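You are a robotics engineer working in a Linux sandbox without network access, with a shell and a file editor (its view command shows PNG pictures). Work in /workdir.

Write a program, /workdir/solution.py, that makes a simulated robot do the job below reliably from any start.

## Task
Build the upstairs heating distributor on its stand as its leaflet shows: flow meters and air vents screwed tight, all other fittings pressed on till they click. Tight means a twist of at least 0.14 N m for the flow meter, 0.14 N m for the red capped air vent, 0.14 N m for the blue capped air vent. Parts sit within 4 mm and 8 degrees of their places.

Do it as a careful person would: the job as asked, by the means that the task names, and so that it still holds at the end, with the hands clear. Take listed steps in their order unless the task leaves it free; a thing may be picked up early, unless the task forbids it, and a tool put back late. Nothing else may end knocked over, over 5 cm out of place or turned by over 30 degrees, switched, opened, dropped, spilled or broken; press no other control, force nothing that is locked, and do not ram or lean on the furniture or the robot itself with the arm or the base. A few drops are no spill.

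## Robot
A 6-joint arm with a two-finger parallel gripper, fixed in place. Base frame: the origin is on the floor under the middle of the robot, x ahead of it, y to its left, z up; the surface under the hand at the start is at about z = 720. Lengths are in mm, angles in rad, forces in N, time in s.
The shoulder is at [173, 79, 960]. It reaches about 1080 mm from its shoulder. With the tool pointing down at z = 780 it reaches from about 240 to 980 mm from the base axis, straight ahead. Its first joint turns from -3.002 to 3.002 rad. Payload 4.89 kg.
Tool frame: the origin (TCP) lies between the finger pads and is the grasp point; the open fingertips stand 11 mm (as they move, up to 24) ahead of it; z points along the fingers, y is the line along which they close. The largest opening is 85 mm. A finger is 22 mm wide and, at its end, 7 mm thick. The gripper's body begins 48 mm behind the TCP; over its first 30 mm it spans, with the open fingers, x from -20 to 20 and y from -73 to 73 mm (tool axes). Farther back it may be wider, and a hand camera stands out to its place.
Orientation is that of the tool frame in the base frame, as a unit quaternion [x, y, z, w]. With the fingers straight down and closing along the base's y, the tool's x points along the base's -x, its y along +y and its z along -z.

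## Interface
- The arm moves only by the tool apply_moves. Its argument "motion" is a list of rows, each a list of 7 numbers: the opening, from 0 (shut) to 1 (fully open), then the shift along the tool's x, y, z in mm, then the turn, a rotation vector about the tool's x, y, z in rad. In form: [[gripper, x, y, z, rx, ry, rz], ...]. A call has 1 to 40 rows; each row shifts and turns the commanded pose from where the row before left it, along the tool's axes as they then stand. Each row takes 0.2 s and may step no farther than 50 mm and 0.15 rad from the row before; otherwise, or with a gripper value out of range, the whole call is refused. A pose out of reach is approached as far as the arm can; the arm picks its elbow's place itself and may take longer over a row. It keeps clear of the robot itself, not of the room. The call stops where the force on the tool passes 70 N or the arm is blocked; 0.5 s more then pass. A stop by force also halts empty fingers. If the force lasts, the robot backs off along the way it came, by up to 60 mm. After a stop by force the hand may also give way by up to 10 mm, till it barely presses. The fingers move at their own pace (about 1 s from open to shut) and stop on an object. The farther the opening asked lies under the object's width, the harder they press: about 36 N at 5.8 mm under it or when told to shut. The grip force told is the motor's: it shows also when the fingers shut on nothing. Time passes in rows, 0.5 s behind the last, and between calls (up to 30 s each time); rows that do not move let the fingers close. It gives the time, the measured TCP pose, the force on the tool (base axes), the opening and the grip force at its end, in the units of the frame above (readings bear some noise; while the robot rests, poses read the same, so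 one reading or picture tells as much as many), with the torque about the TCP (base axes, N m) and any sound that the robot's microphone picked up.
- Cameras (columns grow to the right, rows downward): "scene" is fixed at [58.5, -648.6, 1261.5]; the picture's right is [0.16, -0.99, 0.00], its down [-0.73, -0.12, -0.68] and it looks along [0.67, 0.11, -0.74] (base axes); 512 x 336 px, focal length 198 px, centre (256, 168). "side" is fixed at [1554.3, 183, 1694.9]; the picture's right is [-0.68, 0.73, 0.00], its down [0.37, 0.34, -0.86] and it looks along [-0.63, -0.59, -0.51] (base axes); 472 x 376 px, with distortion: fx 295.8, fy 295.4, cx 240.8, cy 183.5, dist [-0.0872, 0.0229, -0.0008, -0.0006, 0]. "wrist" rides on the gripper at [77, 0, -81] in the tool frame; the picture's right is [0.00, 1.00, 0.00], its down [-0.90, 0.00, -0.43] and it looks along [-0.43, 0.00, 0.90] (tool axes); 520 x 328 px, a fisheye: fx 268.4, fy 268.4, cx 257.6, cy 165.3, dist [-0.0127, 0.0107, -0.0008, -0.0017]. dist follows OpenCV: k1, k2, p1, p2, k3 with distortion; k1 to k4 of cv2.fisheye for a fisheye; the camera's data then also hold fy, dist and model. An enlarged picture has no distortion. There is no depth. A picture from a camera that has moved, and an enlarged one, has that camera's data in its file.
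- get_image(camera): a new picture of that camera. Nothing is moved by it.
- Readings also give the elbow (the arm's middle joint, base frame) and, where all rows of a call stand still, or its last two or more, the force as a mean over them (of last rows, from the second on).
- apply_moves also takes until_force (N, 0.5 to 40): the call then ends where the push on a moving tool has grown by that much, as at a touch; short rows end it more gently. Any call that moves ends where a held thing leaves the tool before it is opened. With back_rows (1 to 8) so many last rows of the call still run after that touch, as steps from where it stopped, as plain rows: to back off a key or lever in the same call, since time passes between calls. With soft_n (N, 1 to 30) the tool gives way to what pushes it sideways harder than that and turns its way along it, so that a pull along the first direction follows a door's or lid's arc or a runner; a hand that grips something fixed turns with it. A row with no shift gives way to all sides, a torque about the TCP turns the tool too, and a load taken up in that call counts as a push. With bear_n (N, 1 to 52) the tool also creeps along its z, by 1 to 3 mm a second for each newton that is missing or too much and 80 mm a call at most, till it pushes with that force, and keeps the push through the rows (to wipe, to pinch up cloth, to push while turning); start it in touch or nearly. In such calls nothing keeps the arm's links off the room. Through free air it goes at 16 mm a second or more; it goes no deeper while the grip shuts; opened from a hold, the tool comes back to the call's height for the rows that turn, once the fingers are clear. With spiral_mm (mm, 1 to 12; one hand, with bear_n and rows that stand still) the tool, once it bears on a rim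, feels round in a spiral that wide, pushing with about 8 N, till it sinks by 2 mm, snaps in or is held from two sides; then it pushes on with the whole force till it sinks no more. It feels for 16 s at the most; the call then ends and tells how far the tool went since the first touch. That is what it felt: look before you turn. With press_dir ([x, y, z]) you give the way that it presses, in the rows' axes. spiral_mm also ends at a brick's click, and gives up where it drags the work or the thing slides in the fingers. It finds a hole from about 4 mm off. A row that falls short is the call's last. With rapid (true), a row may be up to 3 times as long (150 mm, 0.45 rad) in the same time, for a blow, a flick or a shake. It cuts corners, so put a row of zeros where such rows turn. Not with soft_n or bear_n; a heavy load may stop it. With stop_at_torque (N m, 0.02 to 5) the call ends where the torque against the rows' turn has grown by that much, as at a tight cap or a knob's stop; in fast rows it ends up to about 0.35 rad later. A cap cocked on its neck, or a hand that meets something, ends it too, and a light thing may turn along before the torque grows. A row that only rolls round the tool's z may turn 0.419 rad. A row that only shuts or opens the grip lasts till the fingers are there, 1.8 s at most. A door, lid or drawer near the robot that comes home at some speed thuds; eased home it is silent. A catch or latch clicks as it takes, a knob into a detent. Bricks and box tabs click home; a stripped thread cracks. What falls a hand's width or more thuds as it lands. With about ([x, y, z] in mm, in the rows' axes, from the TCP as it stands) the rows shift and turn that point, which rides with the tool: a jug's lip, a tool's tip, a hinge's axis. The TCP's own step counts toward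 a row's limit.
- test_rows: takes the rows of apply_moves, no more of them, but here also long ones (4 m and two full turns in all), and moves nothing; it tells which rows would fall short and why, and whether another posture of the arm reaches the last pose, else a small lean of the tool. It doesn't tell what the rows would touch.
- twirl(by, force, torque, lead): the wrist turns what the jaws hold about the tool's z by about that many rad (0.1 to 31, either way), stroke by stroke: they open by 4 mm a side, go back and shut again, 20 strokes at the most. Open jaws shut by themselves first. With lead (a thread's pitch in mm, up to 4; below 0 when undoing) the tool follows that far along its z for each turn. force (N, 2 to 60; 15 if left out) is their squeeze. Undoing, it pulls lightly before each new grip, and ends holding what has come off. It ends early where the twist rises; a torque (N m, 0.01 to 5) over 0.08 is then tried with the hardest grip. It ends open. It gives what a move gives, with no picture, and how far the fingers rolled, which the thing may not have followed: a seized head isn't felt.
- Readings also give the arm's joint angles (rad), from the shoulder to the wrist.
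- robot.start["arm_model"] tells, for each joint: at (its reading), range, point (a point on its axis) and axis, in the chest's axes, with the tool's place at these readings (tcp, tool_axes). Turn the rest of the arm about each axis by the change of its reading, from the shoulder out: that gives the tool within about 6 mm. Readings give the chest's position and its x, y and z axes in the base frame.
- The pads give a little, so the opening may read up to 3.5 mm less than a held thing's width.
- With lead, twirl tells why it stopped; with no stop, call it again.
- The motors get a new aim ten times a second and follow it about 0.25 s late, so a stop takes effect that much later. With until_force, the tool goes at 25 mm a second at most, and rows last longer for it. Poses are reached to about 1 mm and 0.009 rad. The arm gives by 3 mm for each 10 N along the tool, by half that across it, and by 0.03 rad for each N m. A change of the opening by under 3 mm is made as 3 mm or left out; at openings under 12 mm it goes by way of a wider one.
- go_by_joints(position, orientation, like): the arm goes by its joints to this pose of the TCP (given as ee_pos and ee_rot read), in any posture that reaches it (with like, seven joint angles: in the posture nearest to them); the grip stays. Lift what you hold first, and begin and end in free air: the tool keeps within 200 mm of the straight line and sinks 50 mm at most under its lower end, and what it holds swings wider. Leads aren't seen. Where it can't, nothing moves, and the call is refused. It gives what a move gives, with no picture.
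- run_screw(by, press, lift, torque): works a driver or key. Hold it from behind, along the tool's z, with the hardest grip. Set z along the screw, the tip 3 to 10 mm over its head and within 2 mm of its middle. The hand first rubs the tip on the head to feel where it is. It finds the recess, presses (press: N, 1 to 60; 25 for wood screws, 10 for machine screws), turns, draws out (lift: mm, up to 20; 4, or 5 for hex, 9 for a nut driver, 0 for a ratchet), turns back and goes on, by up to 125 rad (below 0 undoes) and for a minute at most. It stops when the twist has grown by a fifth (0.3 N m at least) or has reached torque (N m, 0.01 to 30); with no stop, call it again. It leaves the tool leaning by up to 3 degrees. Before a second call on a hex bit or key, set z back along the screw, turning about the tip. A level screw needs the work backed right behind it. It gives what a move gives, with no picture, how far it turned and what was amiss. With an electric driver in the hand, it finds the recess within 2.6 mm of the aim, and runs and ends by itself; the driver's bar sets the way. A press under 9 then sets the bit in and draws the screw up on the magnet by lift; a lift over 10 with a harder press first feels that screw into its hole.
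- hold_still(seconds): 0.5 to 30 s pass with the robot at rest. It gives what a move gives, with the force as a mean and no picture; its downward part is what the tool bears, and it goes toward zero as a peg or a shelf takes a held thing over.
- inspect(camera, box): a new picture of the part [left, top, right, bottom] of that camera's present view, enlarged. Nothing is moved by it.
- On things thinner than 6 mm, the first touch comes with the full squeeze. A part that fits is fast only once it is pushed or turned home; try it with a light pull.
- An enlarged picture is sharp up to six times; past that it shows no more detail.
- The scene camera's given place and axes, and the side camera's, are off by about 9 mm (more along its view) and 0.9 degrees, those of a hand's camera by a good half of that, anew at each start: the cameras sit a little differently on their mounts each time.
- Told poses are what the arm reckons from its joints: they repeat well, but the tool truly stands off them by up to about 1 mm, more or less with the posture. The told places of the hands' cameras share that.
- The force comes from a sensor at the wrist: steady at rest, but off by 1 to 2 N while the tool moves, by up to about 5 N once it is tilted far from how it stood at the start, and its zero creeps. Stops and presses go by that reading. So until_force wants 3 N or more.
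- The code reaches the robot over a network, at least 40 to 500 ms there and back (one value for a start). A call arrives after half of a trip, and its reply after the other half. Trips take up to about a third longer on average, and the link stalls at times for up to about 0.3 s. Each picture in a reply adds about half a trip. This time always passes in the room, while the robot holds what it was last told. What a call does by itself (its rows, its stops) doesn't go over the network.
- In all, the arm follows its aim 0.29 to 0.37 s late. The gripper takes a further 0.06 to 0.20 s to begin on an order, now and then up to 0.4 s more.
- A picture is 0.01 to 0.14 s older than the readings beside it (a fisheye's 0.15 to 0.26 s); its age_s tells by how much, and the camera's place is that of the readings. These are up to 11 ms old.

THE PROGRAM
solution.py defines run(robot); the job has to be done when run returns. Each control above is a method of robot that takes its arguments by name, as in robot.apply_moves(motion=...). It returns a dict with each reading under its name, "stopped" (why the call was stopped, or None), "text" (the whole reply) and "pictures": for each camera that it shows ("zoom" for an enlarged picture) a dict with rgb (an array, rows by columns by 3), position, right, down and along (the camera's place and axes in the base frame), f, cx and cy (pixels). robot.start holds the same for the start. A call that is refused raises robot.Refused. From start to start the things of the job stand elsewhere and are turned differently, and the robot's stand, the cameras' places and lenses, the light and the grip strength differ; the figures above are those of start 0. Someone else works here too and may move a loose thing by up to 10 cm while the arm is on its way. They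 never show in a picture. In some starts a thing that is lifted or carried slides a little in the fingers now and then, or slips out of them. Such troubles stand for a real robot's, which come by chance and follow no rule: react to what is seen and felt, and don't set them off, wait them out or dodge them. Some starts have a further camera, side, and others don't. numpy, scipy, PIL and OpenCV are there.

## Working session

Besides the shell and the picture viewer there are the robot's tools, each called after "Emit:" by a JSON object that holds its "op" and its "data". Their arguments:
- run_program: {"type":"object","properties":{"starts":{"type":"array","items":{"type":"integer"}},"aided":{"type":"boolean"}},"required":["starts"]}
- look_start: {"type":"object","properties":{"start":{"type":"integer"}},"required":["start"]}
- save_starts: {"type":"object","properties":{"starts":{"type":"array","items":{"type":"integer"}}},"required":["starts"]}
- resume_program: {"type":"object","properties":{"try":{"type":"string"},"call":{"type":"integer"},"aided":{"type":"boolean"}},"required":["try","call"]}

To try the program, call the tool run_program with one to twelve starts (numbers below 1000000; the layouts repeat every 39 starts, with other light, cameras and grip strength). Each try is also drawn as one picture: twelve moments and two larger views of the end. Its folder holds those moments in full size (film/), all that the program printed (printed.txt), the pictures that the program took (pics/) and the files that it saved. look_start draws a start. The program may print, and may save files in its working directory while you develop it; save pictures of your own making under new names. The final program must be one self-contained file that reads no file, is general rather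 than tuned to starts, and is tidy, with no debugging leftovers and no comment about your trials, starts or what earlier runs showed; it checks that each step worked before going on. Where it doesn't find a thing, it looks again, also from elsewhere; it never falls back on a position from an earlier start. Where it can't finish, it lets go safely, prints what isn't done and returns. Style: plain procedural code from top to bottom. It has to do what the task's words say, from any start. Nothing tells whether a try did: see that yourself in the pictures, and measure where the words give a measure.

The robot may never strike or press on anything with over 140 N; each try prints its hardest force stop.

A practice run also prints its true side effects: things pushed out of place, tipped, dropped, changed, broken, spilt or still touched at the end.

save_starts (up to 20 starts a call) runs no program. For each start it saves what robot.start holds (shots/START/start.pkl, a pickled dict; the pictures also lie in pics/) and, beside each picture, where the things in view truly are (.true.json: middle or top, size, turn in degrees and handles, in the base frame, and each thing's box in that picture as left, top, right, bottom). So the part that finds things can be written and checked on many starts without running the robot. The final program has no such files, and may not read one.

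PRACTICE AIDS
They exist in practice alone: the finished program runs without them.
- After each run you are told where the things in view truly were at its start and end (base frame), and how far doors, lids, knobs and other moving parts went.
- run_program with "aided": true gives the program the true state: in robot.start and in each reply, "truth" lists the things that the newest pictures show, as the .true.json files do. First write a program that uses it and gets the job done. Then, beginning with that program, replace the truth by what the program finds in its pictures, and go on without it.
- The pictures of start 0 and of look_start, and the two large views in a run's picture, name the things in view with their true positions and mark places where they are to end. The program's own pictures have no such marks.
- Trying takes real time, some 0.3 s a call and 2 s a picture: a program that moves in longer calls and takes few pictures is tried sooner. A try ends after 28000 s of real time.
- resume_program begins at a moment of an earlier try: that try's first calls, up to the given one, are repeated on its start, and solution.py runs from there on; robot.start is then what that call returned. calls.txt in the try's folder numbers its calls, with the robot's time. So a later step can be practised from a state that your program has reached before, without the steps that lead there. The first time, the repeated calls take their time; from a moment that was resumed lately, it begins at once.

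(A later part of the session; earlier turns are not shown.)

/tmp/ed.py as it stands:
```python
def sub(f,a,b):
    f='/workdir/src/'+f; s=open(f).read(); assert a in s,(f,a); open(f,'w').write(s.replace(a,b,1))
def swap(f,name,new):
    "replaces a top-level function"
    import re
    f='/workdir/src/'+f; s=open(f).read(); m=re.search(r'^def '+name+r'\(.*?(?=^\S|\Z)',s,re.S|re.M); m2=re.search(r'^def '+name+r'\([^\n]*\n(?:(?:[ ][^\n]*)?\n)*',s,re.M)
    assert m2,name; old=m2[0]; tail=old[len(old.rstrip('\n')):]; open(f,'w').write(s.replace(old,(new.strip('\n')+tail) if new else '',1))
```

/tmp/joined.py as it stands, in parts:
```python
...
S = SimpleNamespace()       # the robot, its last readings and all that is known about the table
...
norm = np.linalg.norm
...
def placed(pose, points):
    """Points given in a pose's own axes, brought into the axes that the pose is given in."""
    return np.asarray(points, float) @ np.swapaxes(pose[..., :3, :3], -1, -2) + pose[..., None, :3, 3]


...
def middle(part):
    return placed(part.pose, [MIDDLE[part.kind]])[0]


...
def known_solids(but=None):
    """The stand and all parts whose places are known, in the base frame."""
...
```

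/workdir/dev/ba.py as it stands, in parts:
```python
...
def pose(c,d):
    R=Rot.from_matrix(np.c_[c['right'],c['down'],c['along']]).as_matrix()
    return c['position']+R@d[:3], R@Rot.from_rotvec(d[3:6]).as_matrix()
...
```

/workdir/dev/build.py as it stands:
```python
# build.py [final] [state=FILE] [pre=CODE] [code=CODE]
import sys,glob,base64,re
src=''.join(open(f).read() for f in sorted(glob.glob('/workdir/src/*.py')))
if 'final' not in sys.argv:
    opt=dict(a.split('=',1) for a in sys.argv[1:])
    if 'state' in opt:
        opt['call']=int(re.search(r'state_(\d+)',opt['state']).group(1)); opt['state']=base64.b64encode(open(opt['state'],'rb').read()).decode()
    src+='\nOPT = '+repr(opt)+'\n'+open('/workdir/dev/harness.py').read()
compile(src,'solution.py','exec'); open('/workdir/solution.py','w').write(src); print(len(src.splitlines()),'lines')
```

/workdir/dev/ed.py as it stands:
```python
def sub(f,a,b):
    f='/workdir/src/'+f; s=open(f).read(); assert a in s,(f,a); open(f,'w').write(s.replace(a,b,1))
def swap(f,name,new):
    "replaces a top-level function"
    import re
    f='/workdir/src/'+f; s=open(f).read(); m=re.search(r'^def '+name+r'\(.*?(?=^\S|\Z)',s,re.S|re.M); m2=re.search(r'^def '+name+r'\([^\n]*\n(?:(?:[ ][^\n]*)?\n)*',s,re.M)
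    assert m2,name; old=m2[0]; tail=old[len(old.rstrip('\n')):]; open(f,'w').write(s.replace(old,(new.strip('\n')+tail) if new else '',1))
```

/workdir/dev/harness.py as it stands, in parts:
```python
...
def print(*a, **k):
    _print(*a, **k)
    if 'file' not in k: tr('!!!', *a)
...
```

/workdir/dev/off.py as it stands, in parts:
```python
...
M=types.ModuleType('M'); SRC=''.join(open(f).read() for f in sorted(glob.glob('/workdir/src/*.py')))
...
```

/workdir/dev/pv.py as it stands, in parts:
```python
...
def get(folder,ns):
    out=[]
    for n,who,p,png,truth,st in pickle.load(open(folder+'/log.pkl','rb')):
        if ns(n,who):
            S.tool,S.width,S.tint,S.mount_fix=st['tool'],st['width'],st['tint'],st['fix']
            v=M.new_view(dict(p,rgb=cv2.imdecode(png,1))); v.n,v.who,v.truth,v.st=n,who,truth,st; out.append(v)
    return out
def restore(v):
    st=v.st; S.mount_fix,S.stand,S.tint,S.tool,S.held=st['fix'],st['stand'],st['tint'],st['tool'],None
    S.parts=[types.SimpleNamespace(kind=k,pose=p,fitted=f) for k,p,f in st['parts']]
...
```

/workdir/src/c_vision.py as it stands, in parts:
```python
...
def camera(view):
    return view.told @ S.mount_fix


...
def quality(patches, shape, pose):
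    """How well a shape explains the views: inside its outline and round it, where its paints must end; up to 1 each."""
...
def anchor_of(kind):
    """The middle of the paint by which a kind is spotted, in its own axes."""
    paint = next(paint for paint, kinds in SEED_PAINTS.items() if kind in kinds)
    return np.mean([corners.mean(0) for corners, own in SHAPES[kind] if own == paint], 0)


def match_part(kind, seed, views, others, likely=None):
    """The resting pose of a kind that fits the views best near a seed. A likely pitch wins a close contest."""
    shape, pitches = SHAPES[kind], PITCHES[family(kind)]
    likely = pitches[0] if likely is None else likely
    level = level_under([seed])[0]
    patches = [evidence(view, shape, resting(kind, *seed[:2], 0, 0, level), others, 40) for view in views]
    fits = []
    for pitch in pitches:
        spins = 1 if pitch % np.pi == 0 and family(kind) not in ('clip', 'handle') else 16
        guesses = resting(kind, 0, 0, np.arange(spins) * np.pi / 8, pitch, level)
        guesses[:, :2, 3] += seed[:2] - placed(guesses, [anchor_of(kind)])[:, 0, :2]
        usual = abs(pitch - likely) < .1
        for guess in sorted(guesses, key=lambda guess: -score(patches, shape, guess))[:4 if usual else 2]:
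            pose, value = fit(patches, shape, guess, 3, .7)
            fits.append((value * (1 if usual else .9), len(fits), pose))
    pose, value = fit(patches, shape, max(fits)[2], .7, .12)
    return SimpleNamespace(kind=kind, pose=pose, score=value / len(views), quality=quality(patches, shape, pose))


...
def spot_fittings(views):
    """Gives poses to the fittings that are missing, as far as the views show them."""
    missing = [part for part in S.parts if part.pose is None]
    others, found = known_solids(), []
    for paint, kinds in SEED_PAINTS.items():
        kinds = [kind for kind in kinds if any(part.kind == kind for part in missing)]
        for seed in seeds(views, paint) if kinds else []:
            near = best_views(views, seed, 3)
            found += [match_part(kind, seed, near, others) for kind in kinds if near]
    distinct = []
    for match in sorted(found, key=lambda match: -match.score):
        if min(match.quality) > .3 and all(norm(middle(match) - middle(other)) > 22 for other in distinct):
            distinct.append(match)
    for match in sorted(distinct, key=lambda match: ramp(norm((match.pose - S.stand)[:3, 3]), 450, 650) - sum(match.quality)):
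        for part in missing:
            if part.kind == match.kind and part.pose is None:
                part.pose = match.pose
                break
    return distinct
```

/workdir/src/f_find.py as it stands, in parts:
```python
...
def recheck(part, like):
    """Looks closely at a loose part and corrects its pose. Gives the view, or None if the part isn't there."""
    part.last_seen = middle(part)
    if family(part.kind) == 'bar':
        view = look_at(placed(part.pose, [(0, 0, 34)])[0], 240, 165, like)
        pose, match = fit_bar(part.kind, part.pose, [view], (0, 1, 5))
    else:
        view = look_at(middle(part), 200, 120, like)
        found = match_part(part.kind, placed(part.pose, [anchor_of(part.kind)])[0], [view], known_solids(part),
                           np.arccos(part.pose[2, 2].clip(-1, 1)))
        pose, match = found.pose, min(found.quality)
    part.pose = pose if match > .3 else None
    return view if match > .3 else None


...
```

```bash
cd /workdir && python - <<'EOF'
import sys; sys.path.insert(0,'dev')
from ed import *
sub('c_vision.py',"""    return SimpleNamespace(kind=kind, pose=pose, score=value / len(views), quality=quality(patches, shape, pose))
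""","""    (inside, around), value = quality(patches, shape, pose), value / len(views)
    trust = (min(value / 1300, 1) + inside + 2 * around) * (inside > .25) * (around > .7)
    return SimpleNamespace(kind=kind, pose=pose, score=value, trust=trust, quality=(inside, around))
""")
sub('c_vision.py',"if min(match.quality) > .3 and all(","if match.trust > 2.6 and all(")
sub('c_vision.py',"450, 650) - sum(match.quality))","450, 650) - match.trust)")
sub('f_find.py',"pose, match = found.pose, min(found.quality)","pose, match = found.pose, found.trust > 2.4")
EOF
python dev/build.py && cat > /tmp/d2.py <<'EOF'
import sys; sys.path.insert(0,'dev')
from pv import *
for f in ['017_start2','017_start9','017_start0','017_start4']:
  for v in get('runs/'+f,lambda n,w:'recheck' in w):
    restore(v); c=M.camera(v); 
    ps=[p for p in S.parts if p.pose is not None and not p.fitted]
    p=min(ps,key=lambda p:np.linalg.norm(np.cross(M.middle(p)-c[:3,3],c[:3,2])))
    if 'bar' in p.kind: continue
    m=M.match_part(p.kind,M.placed(p.pose,[M.anchor_of(p.kind)])[0],[v],M.known_solids(p),np.arccos(p.pose[2,2].clip(-1,1)))
    print(f[-1],v.n,p.kind[:6],round(m.score),np.round(m.quality,2),round(m.trust,1),end=' | ')
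  print()
EOF
OMP_NUM_THREADS=1 python /tmp/d2.py
```

```text
1504 lines
2 79 clip 1464 [0.88 0.98] 3.8 | 2 91 clip 1448 [0.88 0.87] 3.6 | 2 103 clip 1210 [0.7  0.97] 3.6 | 2 109 clip 1163 [0.65 0.95] 3.4 | 2 115 clip 1239 [0.71 0.96] 3.6 | 2 121 clip 1301 [0.76 0.96] 3.7 | 2 127 clip 1151 [0.64 0.96] 3.4 | 2 133 clip 1317 [0.77 0.95] 3.7 | 2 139 clip 1228 [0.69 0.95] 3.5 | 2 145 clip 1348 [0.8  0.95] 3.7 | 2 159 blue v 1529 [0.88 1.  ] 3.9 | 2 171 blue v 1530 [0.88 1.  ] 3.9 | 2 183 blue v 1519 [0.87 1.  ] 3.9 | 2 195 blue v 1527 [0.87 1.  ] 3.9 | 2 207 red ve 1383 [0.84 1.  ] 3.8 | 2 219 red ve 1253 [0.86 1.  ] 3.8 | 2 235 meter 983 [0.85 1.  ] 3.6 | 2 247 meter 637 [0.8 1. ] 3.3 | 2 263 meter 992 [0.85 1.  ] 3.6 | 2 275 meter 648 [0.82 1.  ] 3.3 | 2 291 meter 943 [0.83 1.  ] 3.6 | 2 303 meter 960 [0.83 1.  ] 3.6 | 2 315 meter 953 [0.84 1.  ] 3.6 | 2 327 meter 946 [0.84 1.  ] 3.6 | 2 339 meter 938 [0.83 1.  ] 3.6 | 2 351 meter 953 [0.84 1.  ] 3.6 | 2 363 meter 945 [0.83 1.  ] 3.6 | 2 375 meter 945 [0.83 1.  ] 3.6 | 2 387 actuat 1642 [0.7  0.99] 3.7 | 2 399 actuat 1613 [0.71 1.  ] 3.7 | 2 411 actuat 1865 [0.85 1.  ] 3.8 | 2 423 actuat 1564 [0.69 1.  ] 3.7 | 2 435 actuat 1665 [0.71 1.  ] 3.7 | 2 447 actuat 1627 [0.68 1.  ] 3.7 | 2 459 actuat 1598 [0.71 1.  ] 3.7 | 2 471 actuat 1622 [0.66 1.  ] 3.7 | 2 483 actuat 1595 [0.7 1. ] 3.7 | 2 495 actuat 1164 [0.52 1.  ] 3.4 | 2 507 blue h 1371 [0.99 1.  ] 4.0 | 2 519 blue h 1367 [0.99 1.  ] 4.0 | 2 531 blue h 1371 [0.99 1.  ] 4.0 | 2 543 blue h 1365 [0.99 1.  ] 4.0 | 2 555 red ha 1303 [0.98 1.  ] 4.0 | 2 567 red ha 1306 [0.98 1.  ] 4.0 | 2 579 red ha 1307 [0.98 1.  ] 4.0 | 2 591 red ha 1299 [0.98 1.  ] 4.0 | 2 603 red di 1755 [0.93 1.  ] 3.9 | 
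9 81 clip 1427 [0.89 0.98] 3.8 | 9 93 clip 1462 [0.89 1.  ] 3.9 | 9 99 clip 1456 [0.89 1.  ] 3.9 | 9 105 clip 1459 [0.88 1.  ] 3.9 | 9 111 clip 1436 [0.85 1.  ] 3.9 | 9 117 clip 1453 [0.88 1.  ] 3.9 | 9 123 clip 1457 [0.89 1.  ] 3.9 | 9 129 clip 1461 [0.88 1.  ] 3.9 | 9 135 clip 1458 [0.88 1.  ] 3.9 | 9 141 clip 1427 [0.88 1.  ] 3.9 | 9 147 clip 1456 [0.88 1.  ] 3.9 | 9 153 clip 1450 [0.88 1.  ] 3.9 | 9 159 clip 1452 [0.88 1.  ] 3.9 | 9 173 blue v 1373 [0.87 1.  ] 3.9 | 9 185 blue v 1218 [0.73 1.  ] 3.7 | 9 200 red ve 1557 [0.91 1.  ] 3.9 | 9 212 red ve 1316 [0.89 1.  ] 3.9 | 9 226 meter 908 [0.81 1.  ] 3.5 | 9 238 meter 1007 [0.8 1. ] 3.6 | 9 250 meter 707 [0.82 1.  ] 3.4 | 9 263 meter 663 [0.81 1.  ] 3.3 | 9 279 meter 972 [0.83 1.  ] 3.6 | 9 291 meter 956 [0.84 1.  ] 3.6 | 9 303 meter 960 [0.84 1.  ] 3.6 | 9 315 meter 948 [0.85 1.  ] 3.6 | 9 327 meter 952 [0.83 1.  ] 3.6 | 9 340 meter 944 [0.82 1.  ] 3.5 | 9 352 meter 952 [0.83 1.  ] 3.6 | 9 364 meter 951 [0.84 1.  ] 3.6 | 9 376 meter 940 [0.82 1.  ] 3.5 | 9 388 meter 944 [0.82 1.  ] 3.5 | 9 400 meter 947 [0.84 1.  ] 3.6 | 9 412 meter 940 [0.84 1.  ] 3.6 | 9 424 actuat 1808 [0.81 1.  ] 3.8 | 9 436 actuat 1579 [0.71 1.  ] 3.7 | 9 448 actuat 1887 [0.84 0.99] 3.8 | 9 460 actuat 1324 [0.59 1.  ] 3.6 | 9 472 actuat 1911 [0.84 1.  ] 3.8 | 9 492 actuat 1884 [0.84 1.  ] 3.8 | 9 504 actuat 1615 [0.72 1.  ] 3.7 | 9 516 actuat 1643 [0.69 1.  ] 3.7 | 9 528 actuat 1673 [0.68 1.  ] 3.7 | 9 540 actuat 1657 [0.69 1.  ] 3.7 | 9 552 actuat 1725 [0.69 1.  ] 3.7 | 9 564 blue h 1360 [0.99 1.  ] 4.0 | 9 576 blue h 1220 [0.96 1.  ] 3.9 | 9 599 blue h 1206 [0.96 1.  ] 3.9 | 9 622 blue h 1212 [0.96 1.  ] 3.9 | 9 645 red ha 1135 [0.93 0.99] 3.8 | 9 657 red ha 1352 [0.98 1.  ] 4.0 | 9 671 blue d 1718 [0.93 1.  ] 3.9 | 9 694 blue d 397 [0.43 0.97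] 2.7 | 9 708 blue d 768 [0.42 0.97] 2.9 | 9 720 blue d 804 [0.42 0.99] 3.0 | 9 732 red di 1737 [0.93 1.  ] 3.9 | 
0 82 clip 1447 [0.89 1.  ] 3.9 | 0 94 clip 1403 [0.87 1.  ] 3.9 | 0 106 clip 1352 [0.82 1.  ] 3.8 | 0 118 clip 0 [0. 0.] 0.0 | 0 124 clip 1316 [0.78 1.  ] 3.8 | 0 130 clip 1335 [0.78 1.  ] 3.8 | 0 136 clip 1322 [0.78 1.  ] 3.8 | 0 150 blue v 1286 [0.85 1.  ] 3.8 | 0 162 blue v 1246 [0.82 1.  ] 3.8 | 0 177 red ve 1404 [0.91 1.  ] 3.9 | 0 189 red ve 1313 [0.85 1.  ] 3.8 | 0 205 meter 1022 [0.83 1.  ] 3.6 | 0 225 meter 978 [0.84 1.  ] 3.6 | 0 245 meter 972 [0.84 1.  ] 3.6 | 0 265 meter 990 [0.84 1.  ] 3.6 | 0 278 meter 989 [0.85 1.  ] 3.6 | 
4 80 clip 1423 [0.87 1.  ] 3.9 | 4 92 clip 1468 [0.89 1.  ] 3.9 | 4 104 clip 1450 [0.89 1.  ] 3.9 | 4 116 clip 1439 [0.89 1.  ] 3.9 | 4 128 clip 1447 [0.89 1.  ] 3.9 | 4 140 clip 1439 [0.89 1.  ] 3.9 | 4 152 clip 1240 [0.71 1.  ] 3.7 | 4 172 blue v 1335 [0.86 1.  ] 3.9 | 4 184 blue v 1237 [0.76 1.  ] 3.7 | 4 205 blue v 1250 [0.76 1.  ] 3.7 | 4 221 red ve 1384 [0.91 1.  ] 3.9 | 4 233 red ve 1462 [0.92 1.  ] 3.9 | 4 245 red ve 1454 [0.92 1.  ] 3.9 | 4 257 red ve 1455 [0.92 1.  ] 3.9 | 4 269 meter 1071 [0.86 0.99] 3.7 | 4 281 meter 692 [0.81 1.  ] 3.3 | 4 295 meter 998 [0.83 1.  ] 3.6 | 4 307 meter 715 [0.82 1.  ] 3.4 | 4 322 meter 1101 [0.87 1.  ] 3.7 | 4 334 meter 681 [0.83 1.  ] 3.4 | 4 349 meter 1071 [0.78 1.  ] 3.6 | 4 361 meter 1071 [0.79 1.  ] 3.6 | 4 373 meter 763 [0.85 1.  ] 3.4 | 4 389 actuat 1856 [0.79 1.  ] 3.8 | 4 401 actuat 1741 [0.78 1.  ] 3.8 | 4 413 actuat 1895 [0.83 1.  ] 3.8 | 4 425 actuat 1491 [0.64 1.  ] 3.6 | 4 437 actuat 1833 [0.79 0.99] 3.8 | 4 449 actuat 1783 [0.84 1.  ] 3.8 | 4 461 actuat 1644 [0.7 1. ] 3.7 | 4 473 actuat 2082 [0.82 1.  ] 3.8 | 4 485 actuat 2055 [0.8 1. ] 3.8 | 4 497 actuat 2053 [0.81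 1.  ] 3.8 | 4 509 blue h 1331 [0.97 1.  ] 4.0 | 4 521 blue h 1271 [0.97 1.  ] 3.9 | 4 536 red ha 1307 [0.98 1.  ] 4.0 | 4 548 red ha 1362 [0.98 1.  ] 4.0 | 4 560 red ha 1365 [0.98 1.  ] 4.0 | 4 572 red ha 1368 [0.98 1.  ] 4.0 | 4 584 blue d 1669 [0.92 0.99] 3.9 | 4 596 red di 1728 [0.92 0.99] 3.9 | 4 619 red di 1696 [0.93 1.  ] 3.9 | 
```

```bash
cd /workdir && sed -i 's/found.trust > 2.4/found.trust > 2.8/' src/f_find.py && python dev/build.py
```

```text
1504 lines
```

Emit:
{"op": "run_program", "data": {"starts": [0,3,9,2,8,13], "aided": true}}

```text
start 0: the program ran to its end; ended at 333 s after 119 calls; force stops 0; side effects: none; picture: runs/019_start0/film.png
truly, at the start (base frame, mm): flow bar middle [490.0, -372.0, 750.0], turned -135.0 degrees; return bar middle [445.0, -327.0, 750.0], turned -135.0 degrees; saddle clip middle [963.0, -417.0, 731.0], turned 85.0 degrees; saddle clip middle [695.0, -262.0, 731.0], turned 60.0 degrees; saddle clip middle [807.0, -136.0, 731.0], turned 30.0 degrees; saddle clip middle [656.0, -148.0, 731.0], turned -117.0 degrees; flow meter middle [431.0, -638.0, 733.0], turned 122.0 degrees; flow meter middle [438.0, -840.0, 733.0], turned 52.0 degrees; flow meter middle [258.0, -533.0, 733.0], turned -52.0 degrees; flow meter middle [314.0, -863.0, 733.0], turned -97.0 degrees; red capped air vent middle [334.0, -771.0, 735.0], turned 165.0 degrees; blue capped air vent middle [748.0, -78.0, 735.0], turned -161.0 degrees; valve actuator middle [515.0, -713.0, 740.0], turned 95.0 degrees; valve actuator middle [229.0, -783.0, 740.0], turned -26.0 degrees; valve actuator middle [601.0, -624.0, 740.0], turned 24.0 degrees; valve actuator middle [254.0, -628.0, 740.0], turned -104.0 degrees
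truly, at the end (base frame, mm): flow bar middle [628.0, -510.0, 800.0], turned -135.0 degrees; return bar middle [565.0, -447.0, 767.0], turned -135.0 degrees; saddle clip middle [963.0, -417.0, 731.0], turned 85.0 degrees; saddle clip middle [460.0, -552.0, 777.0], turned 45.0 degrees; saddle clip middle [622.0, -389.0, 777.0], turned 45.0 degrees; saddle clip middle [686.0, -453.0, 810.0], turned -135.0 degrees; flow meter middle [431.0, -638.0, 733.0], turned 122.0 degrees; flow meter middle [438.0, -840.0, 733.0], turned 52.0 degrees; flow meter middle [258.0, -533.0, 733.0], turned -52.0 degrees; flow meter middle [314.0, -863.0, 733.0], turned -97.0 degrees; red capped air vent middle [334.0, -771.0, 735.0], turned 165.0 degrees; blue capped air vent middle [748.0, -78.0, 735.0], turned -161.0 degrees; valve actuator middle [515.0, -713.0, 740.0], turned 95.0 degrees; valve actuator middle [229.0, -783.0, 740.0], turned -26.0 degrees; valve actuator middle [601.0, -624.0, 740.0], turned 24.0 degrees; valve actuator middle [254.0, -628.0, 740.0], turned -104.0 degrees
Setback: the camera gets no close view.
Setback: the camera gets no close view.
Setback: the camera gets no close view.
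Setback: the camera gets no close view.
Setback: the camera gets no close view.
Setback: the camera gets no close view.
Setback: the camera gets no close view.
Setback: the camera gets no close view.
Setback: the camera gets no close view.
Setback: the camera gets no close view.
Setback: the camera gets no close view.
Setback: the camera gets no close view.
Setback: the camera gets no close view.
Setback: the camera gets no close view.
Not done: a clip could not be put on.
filled 5 t 333.1 cpu 43 wall 311

start 3: the program ran to its end; ended at 2465 s after 746 calls; force stops 0; side effects: none; picture: runs/019_start3/film.png
truly, at the start (base frame, mm): flow bar middle [641.0, -547.0, 750.0], turned 45.0 degrees; return bar middle [686.0, -592.0, 750.0], turned 45.0 degrees; saddle clip middle [449.0, -363.0, 731.0], turned 177.0 degrees; saddle clip middle [425.0, -779.0, 731.0], turned -11.0 degrees; saddle clip middle [94.0, -576.0, 731.0], turned 70.0 degrees; saddle clip middle [314.0, -494.0, 731.0], turned 180.0 degrees; flow meter middle [839.0, -8.0, 733.0], turned 0.0 degrees; flow meter middle [969.0, -270.0, 733.0], turned -47.0 degrees; flow meter middle [607.0, -141.0, 733.0], turned -64.0 degrees; flow meter middle [915.0, -396.0, 733.0], turned -75.0 degrees; red capped air vent middle [521.0, -270.0, 735.0], turned 137.0 degrees; blue capped air vent middle [403.0, -673.0, 735.0], turned 139.0 degrees; valve actuator middle [657.0, -230.0, 740.0], turned -40.0 degrees; valve actuator middle [829.0, -271.0, 740.0], turned 86.0 degrees; valve actuator middle [735.0, -193.0, 740.0], turned 14.0 degrees; valve actuator middle [876.0, -207.0, 740.0], turned -104.0 degrees
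truly, at the end (base frame, mm): flow bar middle [502.0, -409.0, 800.0], turned 45.0 degrees; return bar middle [566.0, -473.0, 767.0], turned 45.0 degrees; saddle clip middle [608.0, -304.0, 810.0], turned -135.0 degrees; saddle clip middle [509.0, -530.0, 777.0], turned 45.0 degrees; saddle clip middle [672.0, -368.0, 777.0], turned 46.0 degrees; saddle clip middle [446.0, -467.0, 810.0], turned -135.0 degrees; flow meter middle [508.0, -403.0, 846.0], turned -167.0 degrees; flow meter middle [544.0, -368.0, 846.0], turned 153.0 degrees; flow meter middle [473.0, -439.0, 846.0], turned -60.0 degrees; flow meter middle [579.0, -333.0, 846.0], turned 85.0 degrees; red capped air vent middle [637.0, -274.0, 842.0], turned -152.0 degrees; blue capped air vent middle [700.0, -338.0, 809.0], turned -120.0 degrees; valve actuator middle [642.0, -396.0, 810.0], turned 57.0 degrees; valve actuator middle [607.0, -432.0, 810.0], turned -114.0 degrees; valve actuator middle [537.0, -503.0, 810.0], turned 83.0 degrees; valve actuator middle [572.0, -467.0, 810.0], turned 97.0 degrees
Setback: the red vent left the fingers.
Setback: the meter did not find its thread.
Setback: the meter left the fingers.
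Setback: the meter left the fingers.
Setback: the meter left the fingers.
Setback: the actuator did not find its stud.
Setback: row 1 steps farther than a row can; nothing moved.
Setback: row 1 steps farther than a row can; nothing moved.
Setback: row 1 steps farther than a row can; nothing moved.
Setback: row 1 steps farther than a row can; nothing moved.
Setback: row 1 steps farther than a row can; nothing moved.
Setback: row 1 steps farther than a row can; nothing moved.
Setback: row 1 steps farther than a row can; nothing moved.
Setback: row 1 steps farther than a row can; nothing moved.
Setback: row 1 steps farther than a row can; nothing moved.
Setback: row 1 steps farther than a row can; nothing moved.
Setback: row 1 steps farther than a row can; nothing moved.
Setback: row 1 steps farther than a row can; nothing moved.
Setback: row 1 steps farther than a row can; nothing moved.
Setback: row 1 steps farther than a row can; nothing moved.
Not done: a blue dial could not be put on.
filled 18 t 2463.1 cpu 127 wall 1783

start 9: the program ran to its end; ended at 2426 s after 731 calls; force stops 0; side effects: none; picture: runs/019_start9/film.png
truly, at the start (base frame, mm): flow bar middle [641.0, -547.0, 750.0], turned 45.0 degrees; return bar middle [686.0, -592.0, 750.0], turned 45.0 degrees; saddle clip middle [324.0, -506.0, 731.0], turned -140.0 degrees; saddle clip middle [410.0, -813.0, 731.0], turned 48.0 degrees; saddle clip middle [378.0, -422.0, 731.0], turned -163.0 degrees; saddle clip middle [342.0, -721.0, 731.0], turned 68.0 degrees; flow meter middle [966.0, -283.0, 733.0], turned 103.0 degrees; flow meter middle [928.0, -360.0, 733.0], turned 125.0 degrees; flow meter middle [783.0, -347.0, 733.0], turned -172.0 degrees; flow meter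 middle [591.0, -208.0, 733.0], turned -172.0 degrees; red capped air vent middle [847.0, -161.0, 735.0], turned 77.0 degrees; blue capped air vent middle [426.0, -705.0, 735.0], turned -33.0 degrees; valve actuator middle [764.0, -229.0, 740.0], turned -127.0 degrees; valve actuator middle [846.0, -286.0, 740.0], turned 79.0 degrees; valve actuator middle [725.0, -125.0, 740.0], turned -91.0 degrees; valve actuator middle [773.0, -59.0, 740.0], turned -129.0 degrees
truly, at the end (base frame, mm): flow bar middle [503.0, -408.0, 800.0], turned 45.0 degrees; return bar middle [566.0, -473.0, 767.0], turned 45.0 degrees; saddle clip middle [446.0, -467.0, 810.0], turned -135.0 degrees; saddle clip middle [509.0, -530.0, 777.0], turned 45.0 degrees; saddle clip middle [608.0, -304.0, 810.0], turned -135.0 degrees; saddle clip middle [672.0, -368.0, 777.0], turned 45.0 degrees; flow meter middle [474.0, -438.0, 846.0], turned 51.0 degrees; flow meter middle [545.0, -367.0, 846.0], turned -131.0 degrees; flow meter middle [509.0, -402.0, 846.0], turned -106.0 degrees; flow meter middle [580.0, -331.0, 846.0], turned -127.0 degrees; red capped air vent middle [638.0, -273.0, 842.0], turned -59.0 degrees; blue capped air vent middle [700.0, -338.0, 809.0], turned -129.0 degrees; valve actuator middle [642.0, -396.0, 810.0], turned 64.0 degrees; valve actuator middle [607.0, -432.0, 810.0], turned 126.0 degrees; valve actuator middle [536.0, -502.0, 810.0], turned 57.0 degrees; valve actuator middle [572.0, -467.0, 810.0], turned 25.0 degrees
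Setback: the blue vent left the fingers.
Setback: the meter is no longer where it was.
Setback: the actuator left the fingers.
Setback: the actuator did not find its stud.
Setback: the arm fell short (None).
Setback: the arm fell short (None).
Setback: the blue handle did not click.
Setback: the blue handle did not find its stud.
Setback: the red handle did not click.
Setback: the red handle did not click.
Setback: row 1 steps farther than a row can; nothing moved.
Setback: row 1 steps farther than a row can; nothing moved.
Setback: row 1 steps farther than a row can; nothing moved.
Setback: row 1 steps farther than a row can; nothing moved.
Setback: row 1 steps farther than a row can; nothing moved.
filled 20 t 2425.9 cpu 116 wall 1861

start 2: the program ran to its end; ended at 2403 s after 723 calls; force stops 0; side effects: none; picture: runs/019_start2/film.png
truly, at the start (base frame, mm): flow bar middle [677.0, -512.0, 750.0], turned 45.0 degrees; return bar middle [721.0, -556.0, 750.0], turned 45.0 degrees; saddle clip middle [483.0, -740.0, 731.0], turned 17.0 degrees; saddle clip middle [448.0, -557.0, 731.0], turned -154.0 degrees; saddle clip middle [341.0, -461.0, 731.0], turned -146.0 degrees; saddle clip middle [317.0, -639.0, 731.0], turned 82.0 degrees; flow meter middle [960.0, -266.0, 733.0], turned 157.0 degrees; flow meter middle [947.0, -380.0, 733.0], turned -134.0 degrees; flow meter middle [960.0, -129.0, 733.0], turned -143.0 degrees; flow meter middle [850.0, -181.0, 733.0], turned -6.0 degrees; red capped air vent middle [646.0, -117.0, 735.0], turned 36.0 degrees; blue capped air vent middle [263.0, -552.0, 735.0], turned 82.0 degrees; valve actuator middle [758.0, -102.0, 740.0], turned -68.0 degrees; valve actuator middle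 [723.0, 1.0, 740.0], turned -87.0 degrees; valve actuator middle [885.0, -345.0, 740.0], turned 17.0 degrees; valve actuator middle [734.0, -235.0, 740.0], turned 126.0 degrees
truly, at the end (base frame, mm): flow bar middle [538.0, -374.0, 800.0], turned 45.0 degrees; return bar middle [602.0, -437.0, 767.0], turned 45.0 degrees; saddle clip middle [707.0, -332.0, 777.0], turned 45.0 degrees; saddle clip middle [545.0, -495.0, 777.0], turned -135.0 degrees; saddle clip middle [644.0, -269.0, 810.0], turned -135.0 degrees; saddle clip middle [481.0, -431.0, 810.0], turned 45.0 degrees; flow meter middle [544.0, -368.0, 846.0], turned 6.0 degrees; flow meter middle [614.0, -297.0, 846.0], turned 104.0 degrees; flow meter middle [509.0, -404.0, 846.0], turned 38.0 degrees; flow meter middle [579.0, -333.0, 846.0], turned -113.0 degrees; red capped air vent middle [672.0, -239.0, 842.0], turned -116.0 degrees; blue capped air vent middle [736.0, -302.0, 809.0], turned -25.0 degrees; valve actuator middle [573.0, -467.0, 810.0], turned 39.0 degrees; valve actuator middle [608.0, -431.0, 810.0], turned 79.0 degrees; valve actuator middle [643.0, -396.0, 810.0], turned -113.0 degrees; valve actuator middle [679.0, -360.0, 810.0], turned 48.0 degrees
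Setback: row 1 steps farther than a row can; nothing moved.
Setback: row 1 steps farther than a row can; nothing moved.
Setback: row 1 steps farther than a row can; nothing moved.
Setback: the actuator is no longer where it was.
Setback: the actuator did not find its stud.
Setback: the arm fell short (None).
Setback: the blue handle did not click.
Setback: the blue handle did not click.
Setback: the blue handle did not find its stud.
Setback: the red handle did not click.
Not done: a blue dial could not be put on.
filled 18 t 2401.2 cpu 120 wall 1837

start 8: the program ran to its end; ended at 1969 s after 542 calls; force stops 0; side effects: none; picture: runs/019_start8/film.png
truly, at the start (base frame, mm): flow bar middle [641.0, -476.0, 750.0], turned 45.0 degrees; return bar middle [686.0, -521.0, 750.0], turned 45.0 degrees; saddle clip middle [486.0, -735.0, 731.0], turned 8.0 degrees; saddle clip middle [408.0, -647.0, 731.0], turned -131.0 degrees; saddle clip middle [355.0, -399.0, 731.0], turned 109.0 degrees; saddle clip middle [278.0, -591.0, 731.0], turned 101.0 degrees; flow meter middle [756.0, -187.0, 733.0], turned -33.0 degrees; flow meter middle [905.0, -323.0, 733.0], turned 104.0 degrees; flow meter middle [587.0, -174.0, 733.0], turned -118.0 degrees; flow meter middle [830.0, -23.0, 733.0], turned 26.0 degrees; red capped air vent middle [771.0, 14.0, 735.0], turned 14.0 degrees; blue capped air vent middle [417.0, -561.0, 735.0], turned -4.0 degrees; valve actuator middle [600.0, -54.0, 740.0], turned 39.0 degrees; valve actuator middle [661.0, -109.0, 740.0], turned 179.0 degrees; valve actuator middle [879.0, -225.0, 740.0], turned 85.0 degrees; valve actuator middle [869.0, -102.0, 740.0], turned -80.0 degrees
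truly, at the end (base frame, mm): flow bar middle [503.0, -338.0, 800.0], turned 45.0 degrees; return bar middle [566.0, -402.0, 767.0], turned 45.0 degrees; saddle clip middle [672.0, -297.0, 777.0], turned 45.0 degrees; saddle clip middle [509.0, -460.0, 777.0], turned -135.0 degrees; saddle clip middle [446.0, -396.0, 810.0], turned 45.0 degrees; saddle clip middle [608.0, -233.0, 810.0], turned -135.0 degrees; flow meter middle [544.0, -297.0, 846.0], turned 84.0 degrees; flow meter middle [579.0, -261.0, 846.0], turned -87.0 degrees; flow meter middle [473.0, -367.0, 846.0], turned 90.0 degrees; flow meter middle [509.0, -332.0, 846.0], turned -90.0 degrees; red capped air vent middle [637.0, -203.0, 842.0], turned -141.0 degrees; blue capped air vent middle [701.0, -267.0, 809.0], turned -143.0 degrees; valve actuator middle [537.0, -431.0, 810.0], turned 19.0 degrees; valve actuator middle [643.0, -325.0, 810.0], turned -151.0 degrees; valve actuator middle [607.0, -360.0, 810.0], turned -134.0 degrees; valve actuator middle [572.0, -396.0, 810.0], turned 94.0 degrees
Setback: the clip did not click.
Setback: the actuator did not find its stud.
Setback: the actuator is no longer where it was.
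Setback: the arm fell short (None).
Setback: the arm fell short (None).
Setback: the arm fell short (None).
Setback: the arm fell short (None).
Setback: the arm fell short (None).
Setback: the arm fell short (None).
Setback: the arm fell short (None).
Setback: the arm fell short (None).
Setback: the arm fell short (None).
Setback: the arm fell short (None).
Setback: the arm fell short (None).
Setback: the arm fell short (None).
Setback: the arm fell short (None).
Not done: a blue handle could not be put on.
filled 16 t 1969.2 cpu 95 wall 1492

start 13: the program ran to its end; ended at 1806 s after 549 calls; force stops 0; side effects: none; picture: runs/019_start13/film.png
truly, at the start (base frame, mm): flow bar middle [747.0, -441.0, 750.0], turned 45.0 degrees; return bar middle [792.0, -486.0, 750.0], turned 45.0 degrees; saddle clip middle [553.0, -531.0, 731.0], turned -147.0 degrees; saddle clip middle [487.0, -602.0, 731.0], turned 48.0 degrees; saddle clip middle [510.0, -455.0, 731.0], turned -90.0 degrees; saddle clip middle [436.0, -377.0, 731.0], turned -166.0 degrees; flow meter middle [801.0, -27.0, 733.0], turned 147.0 degrees; flow meter middle [826.0, -169.0, 733.0], turned 88.0 degrees; flow meter middle [850.0, -99.0, 733.0], turned -178.0 degrees; flow meter middle [863.0, -235.0, 733.0], turned -116.0 degrees; red capped air vent middle [893.0, 21.0, 735.0], turned -69.0 degrees; blue capped air vent middle [654.0, -700.0, 735.0], turned 153.0 degrees; valve actuator middle [1022.0, -236.0, 740.0], turned 52.0 degrees; valve actuator middle [970.0, -300.0, 740.0], turned 58.0 degrees; valve actuator middle [997.0, -50.0, 740.0], turned 69.0 degrees; valve actuator middle [1089.0, -176.0, 740.0], turned -93.0 degrees
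truly, at the end (base frame, mm): flow bar middle [609.0, -302.0, 800.0], turned 45.0 degrees; return bar middle [672.0, -367.0, 767.0], turned 45.0 degrees; saddle clip middle [615.0, -424.0, 777.0], turned -135.0 degrees; saddle clip middle [778.0, -261.0, 777.0], turned 46.0 degrees; saddle clip middle [552.0, -361.0, 810.0], turned -135.0 degrees; saddle clip middle [714.0, -198.0, 810.0], turned -135.0 degrees; flow meter middle [651.0, -261.0, 846.0], turned -60.0 degrees; flow meter middle [615.0, -296.0, 846.0], turned 134.0 degrees; flow meter middle [580.0, -332.0, 846.0], turned 34.0 degrees; flow meter middle [686.0, -226.0, 846.0], turned 96.0 degrees; red capped air vent middle [744.0, -168.0, 842.0], turned 101.0 degrees; blue capped air vent middle [806.0, -232.0, 809.0], turned 99.0 degrees; valve actuator middle [713.0, -326.0, 810.0], turned 110.0 degrees; valve actuator middle [678.0, -361.0, 810.0], turned -88.0 degrees; valve actuator middle [642.0, -396.0, 810.0], turned 109.0 degrees; valve actuator middle [1089.0, -176.0, 740.0], turned -93.0 degrees
Setback: the clip is no longer where it was.
Setback: a finger met something beside the clip.
Setback: the actuator did not find its stud.
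Setback: the actuator did not find its stud.
Setback: a finger met something beside the actuator.
Setback: a finger met something beside the actuator.
Setback: a finger met something beside the actuator.
Setback: a finger met something beside the actuator.
Not done: a actuator could not be put on.
filled 15 t 1805.6 cpu 101 wall 1363
```

```bash
cd /workdir && python dev/tv.py runs/019_start9 | cut -c1-260 | grep -v "^     " | tail -62
```

```text
  261 meter final c0.0 w 26 16 sw0 from [380. -49.5] to [-75.6 45.6] ^0.4 w25.6 ^6.6
= 273 meter
  275 meter to spot c14.6 w 26 16 sw60 from [240.1 -197.4] to [-340. -80.] ^-0.1 w25.6 ^-0.4
  287 meter final c0.0 w 26 16 sw0 from [-341. -80.] to [-25.6 45.4] ^0.2 w25.6 ^6.5
= 299 meter
  301 meter to spot c31.7 w 26 16 sw68 from [301.6 -221.] to [-17.2 -170.1] ^0.2 w26.0 ^0.1
  313 meter to spot c13.9 w 26 16 sw60 from [9.5 -161.1] to [-340. -80.] ^0.2 w25.6 ^-0.4
  325 meter final c0.0 w 26 16 sw0 from [-339.6 -79.1] to [24.4 45.2] ^-0.7 w25.6 ^6.6
= 337 meter
  339 meter to spot c33.3 w 26 16 sw98 from [170.7 124.4] to [213.2 128.9] ^-0.0 w25.6 ^0.0
  351 meter to spot c13.5 w 26 16 sw45 from [241.4 138.1] to [270. 190.] ^-0.8 w25.2 ^0.1
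  363 meter final c0.0 w 26 16 sw0 from [270.9 190.2] to [74.4 45.1] ^-0.3 w25.6 ^6.1
= 377 actuator
  379 actuator to spot c13.8 w 40 16 sw52 from [295.9 -110.7] to [260. -110.] ^0.1 w40.0 ^-0.5
  391 actuator final c0.0 w 40 16 sw0 from [259.6 -109.8] to [-75. -44.8] ^0.6 w39.6 heard: thud stopped in row 8: the held t [398 press_on/bring/travel LEFT]
  398 !!! Setback: the actuator left the fingers.
  403 !!! search actuator (array([42.9, -234.7, 20.]), 'actuator: [0.6 -1.2 0.] yaw 143.0 vs 54 tilt 91 vs 90')
  405 actuator to spot c13.8 w 40 16 sw45 from [323.5 88.7] to [300. 90.] ^-0.5 w40.0 ^-0.9
  417 actuator final c0.0 w 40 16 sw0 from [300.5 89.7] to [-75. -44.8] ^0.7 w39.2 ^1.8 spiral39.2  [0.7, -2.4, 0.3] stopped in row 3: it sank and bears again, or is held from two sides; the commanded pose is now the measured one ^1.3 heard: snap ^-4.2
= 432 actuator
  434 actuator to spot c13.2 w 40 16 sw45 from [404.6 101.3] to [390. 100.] ^-0.8 w40.0 ^-0.3
  446 actuator final c0.0 w 40 16 sw0 from [389.8 99.6] to [-25. -44.7] ^-0.1 w39.6 ^10.8 heard: snap stopped in row 3: it sank an spiral39.6  [0.3, 0.1, -10.5] heard: snap stopped in row 3: it sank and bears again, or is held from two sides; the commanded pos
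= 457 actuator
  459 actuator to spot c15.0 w 40 16 sw60 from [42.3 -234.6] to [-190. -150.] ^0.4 w39.6 ^-0.6
  471 actuator final c0.0 w 40 16 sw0 from [-189.2 -150.8] to [25. -44.7] ^-0.1 w39.2 ^5.4 spiral39.2  [0.9, -1.3, -0.1]
  480 !!! Setback: the actuator did not find its stud. ^3.5
  487 actuator final c0.0 w 40 16 sw0 from [-189.6 -151.5] to [25. -44.7] ^-0.7 w39.2 ^10.4 spiral39.2  [0.0, -2.5, -0.1] stopped in row 3: it sank and bears again, or is held from two sides; the commanded pose is now the measured one ^1.0 heard: snap ^-3.7
= 502 actuator
  504 actuator to spot c31.0 w 40 16 sw90 from [277.8 -12.6] to [279.6 13.9] ^-0.2 w39.6 ^0.2
  516 actuator to spot c12.9 w 40 16 sw52 from [273.3 -10.7] to [270. -10.] ^-0.2 w39.6 ^-1.1
  528 actuator final c0.0 w 40 16 sw0 from [269.7 -10.5] to [75. -44.6] ^-0.1 w39.6 ^11.0 spiral39.6  [-0.2, -0.1, -8.9] stopped in row 3: it sank and bears again, or is held from two sides; the commanded pose is now the measured one heard: snap STOP ^0.4
= 541 blue handle
  543 blue handle to spot c15.9 w 54 16 sw52 from [-402.3 86.1] to [-390. 110.] ^0.1 w54.0
  550 !!! Setback: the arm fell short (None).
  552 !!! Setback: the arm fell short (None). ^-0.1
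  559 blue handle to spot c18.9 w 54 16 sw52 from [-402.8 86.6] to [-390. 110.] ^0.7 w54.0 ^-0.6
  571 blue handle final c1.4 w 54 16 sw0 from [-390.7 109.3] to [-210. -44.9] ^0.1 w54.0 ^10.1 spiral54.0  [1.2, -2.4, -3.5] stopped in row 3: it sank and bears again, or is held from two sides; the commanded pose is now the measured one ^-3.1 ^-5.1
  583 !!! Setback: the blue handle did not click. ^-5.5
  590 blue handle final c1.4 w 54 16 sw0 from [-392.1 110.6] to [-210. -44.9] ^0.1 w54.0 ^9.5 spiral54.0  [-1.3, 1.2, -0.5]
  599 !!! Setback: the blue handle did not find its stud. ^0.4
  606 blue handle final c4.2 w 19 16 sw0 from [-392.7 109.6] to [-210. -44.9] ^-0.2 w18.8 ^1.9 spiral18.8  [1.4, -2.4, 0.2] stopped in row 3: it sank and bears again, or is held from two sides; the commanded pose is now the measured one ^1.7 heard: snap ^-4.1
= 621 red handle
  623 red handle final c0.3 w 54 16 sw0 from [-340.2 30.4] to [-210.6 46.] ^0.4 w54.0 ^2.2 spiral54.0  [2.5, 0.4, -1.1] stopped in row 3: it sank and bears again, or is held from two sides; the commanded pose is now the measured one ^-1.0 ^-5.7
  636 !!! Setback: the red handle did not click. ^-5.1
  643 red handle final c0.3 w 54 16 sw0 from [-340.3 30.5] to [-210.6 46.] ^0.1 w54.0 ^12.0 spiral54.0  [1.0, -0.1, -10.9] stopped in row 3: it sank and bears again, or is held from two sides; the commanded pose is now the measured one ^-2.9 ^-6.1
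  655 !!! Setback: the red handle did not click. ^-5.1
  662 red handle final c3.2 w 19 16 sw0 from [-343.2 33.7] to [-210.6 46.] ^0.2 w18.8 ^12.1 spiral18.8  [0.7, -0.3, -8.5] stopped in row 3: it sank and bears again, or is held from two sides; the commanded pose is now the measured one heard: snap STOP ^2.5
= 675 blue dial
  677 blue dial final c0.6 w 37.5 16 sw7 from [-288.8 -223.1] to [-156. -44.9]
  679 !!! Setback: row 1 steps farther than a row can; nothing moved.
  682 blue dial final c0.6 w 37.5 16 sw7 from [-288.5 -223.9] to [-156. -44.9]
  684 !!! Setback: row 1 steps farther than a row can; nothing moved.
  687 blue dial final c0.8 w 37.5 16 sw7 from [-288.5 -223.9] to [-156. -44.9]
  689 !!! Setback: row 1 steps farther than a row can; nothing moved.
  692 blue dial final c0.8 w 37.5 16 sw15 from [-288.7 -223.9] to [-156. -44.9]
  694 !!! Setback: row 1 steps farther than a row can; nothing moved.
  697 blue dial final c0.8 w 37.5 16 sw7 from [-288.5 -222.7] to [-156. -44.9]
  699 !!! Setback: row 1 steps farther than a row can; nothing moved.
  702 blue dial final c0.5 w 37.5 16 sw7 from [-288.3 -222.9] to [-156. -44.9] ^0.8 w37.6 ^12.7 heard: snap stopped in row 3: it sank an spiral37.6  [-1.4, -2.9, -12.1] heard: snap stopped in row 3: it sank and bears again, or is held from two sides; the comma
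= 713 red dial
  715 red dial final c0.5 w 37.5 16 sw0 from [-283. 99.1] to [-156.6 45.8] ^-0.6 w37.6 ^11.5 heard: snap stopped in row 3: it sank an spiral37.6  [0.5, -0.1, -8.5] heard: snap stopped in row 3: it sank and bears again, or is held from two sides; the commanded 
  726 !!! filled 20 t 2425.9 cpu 116 wall 1861
```

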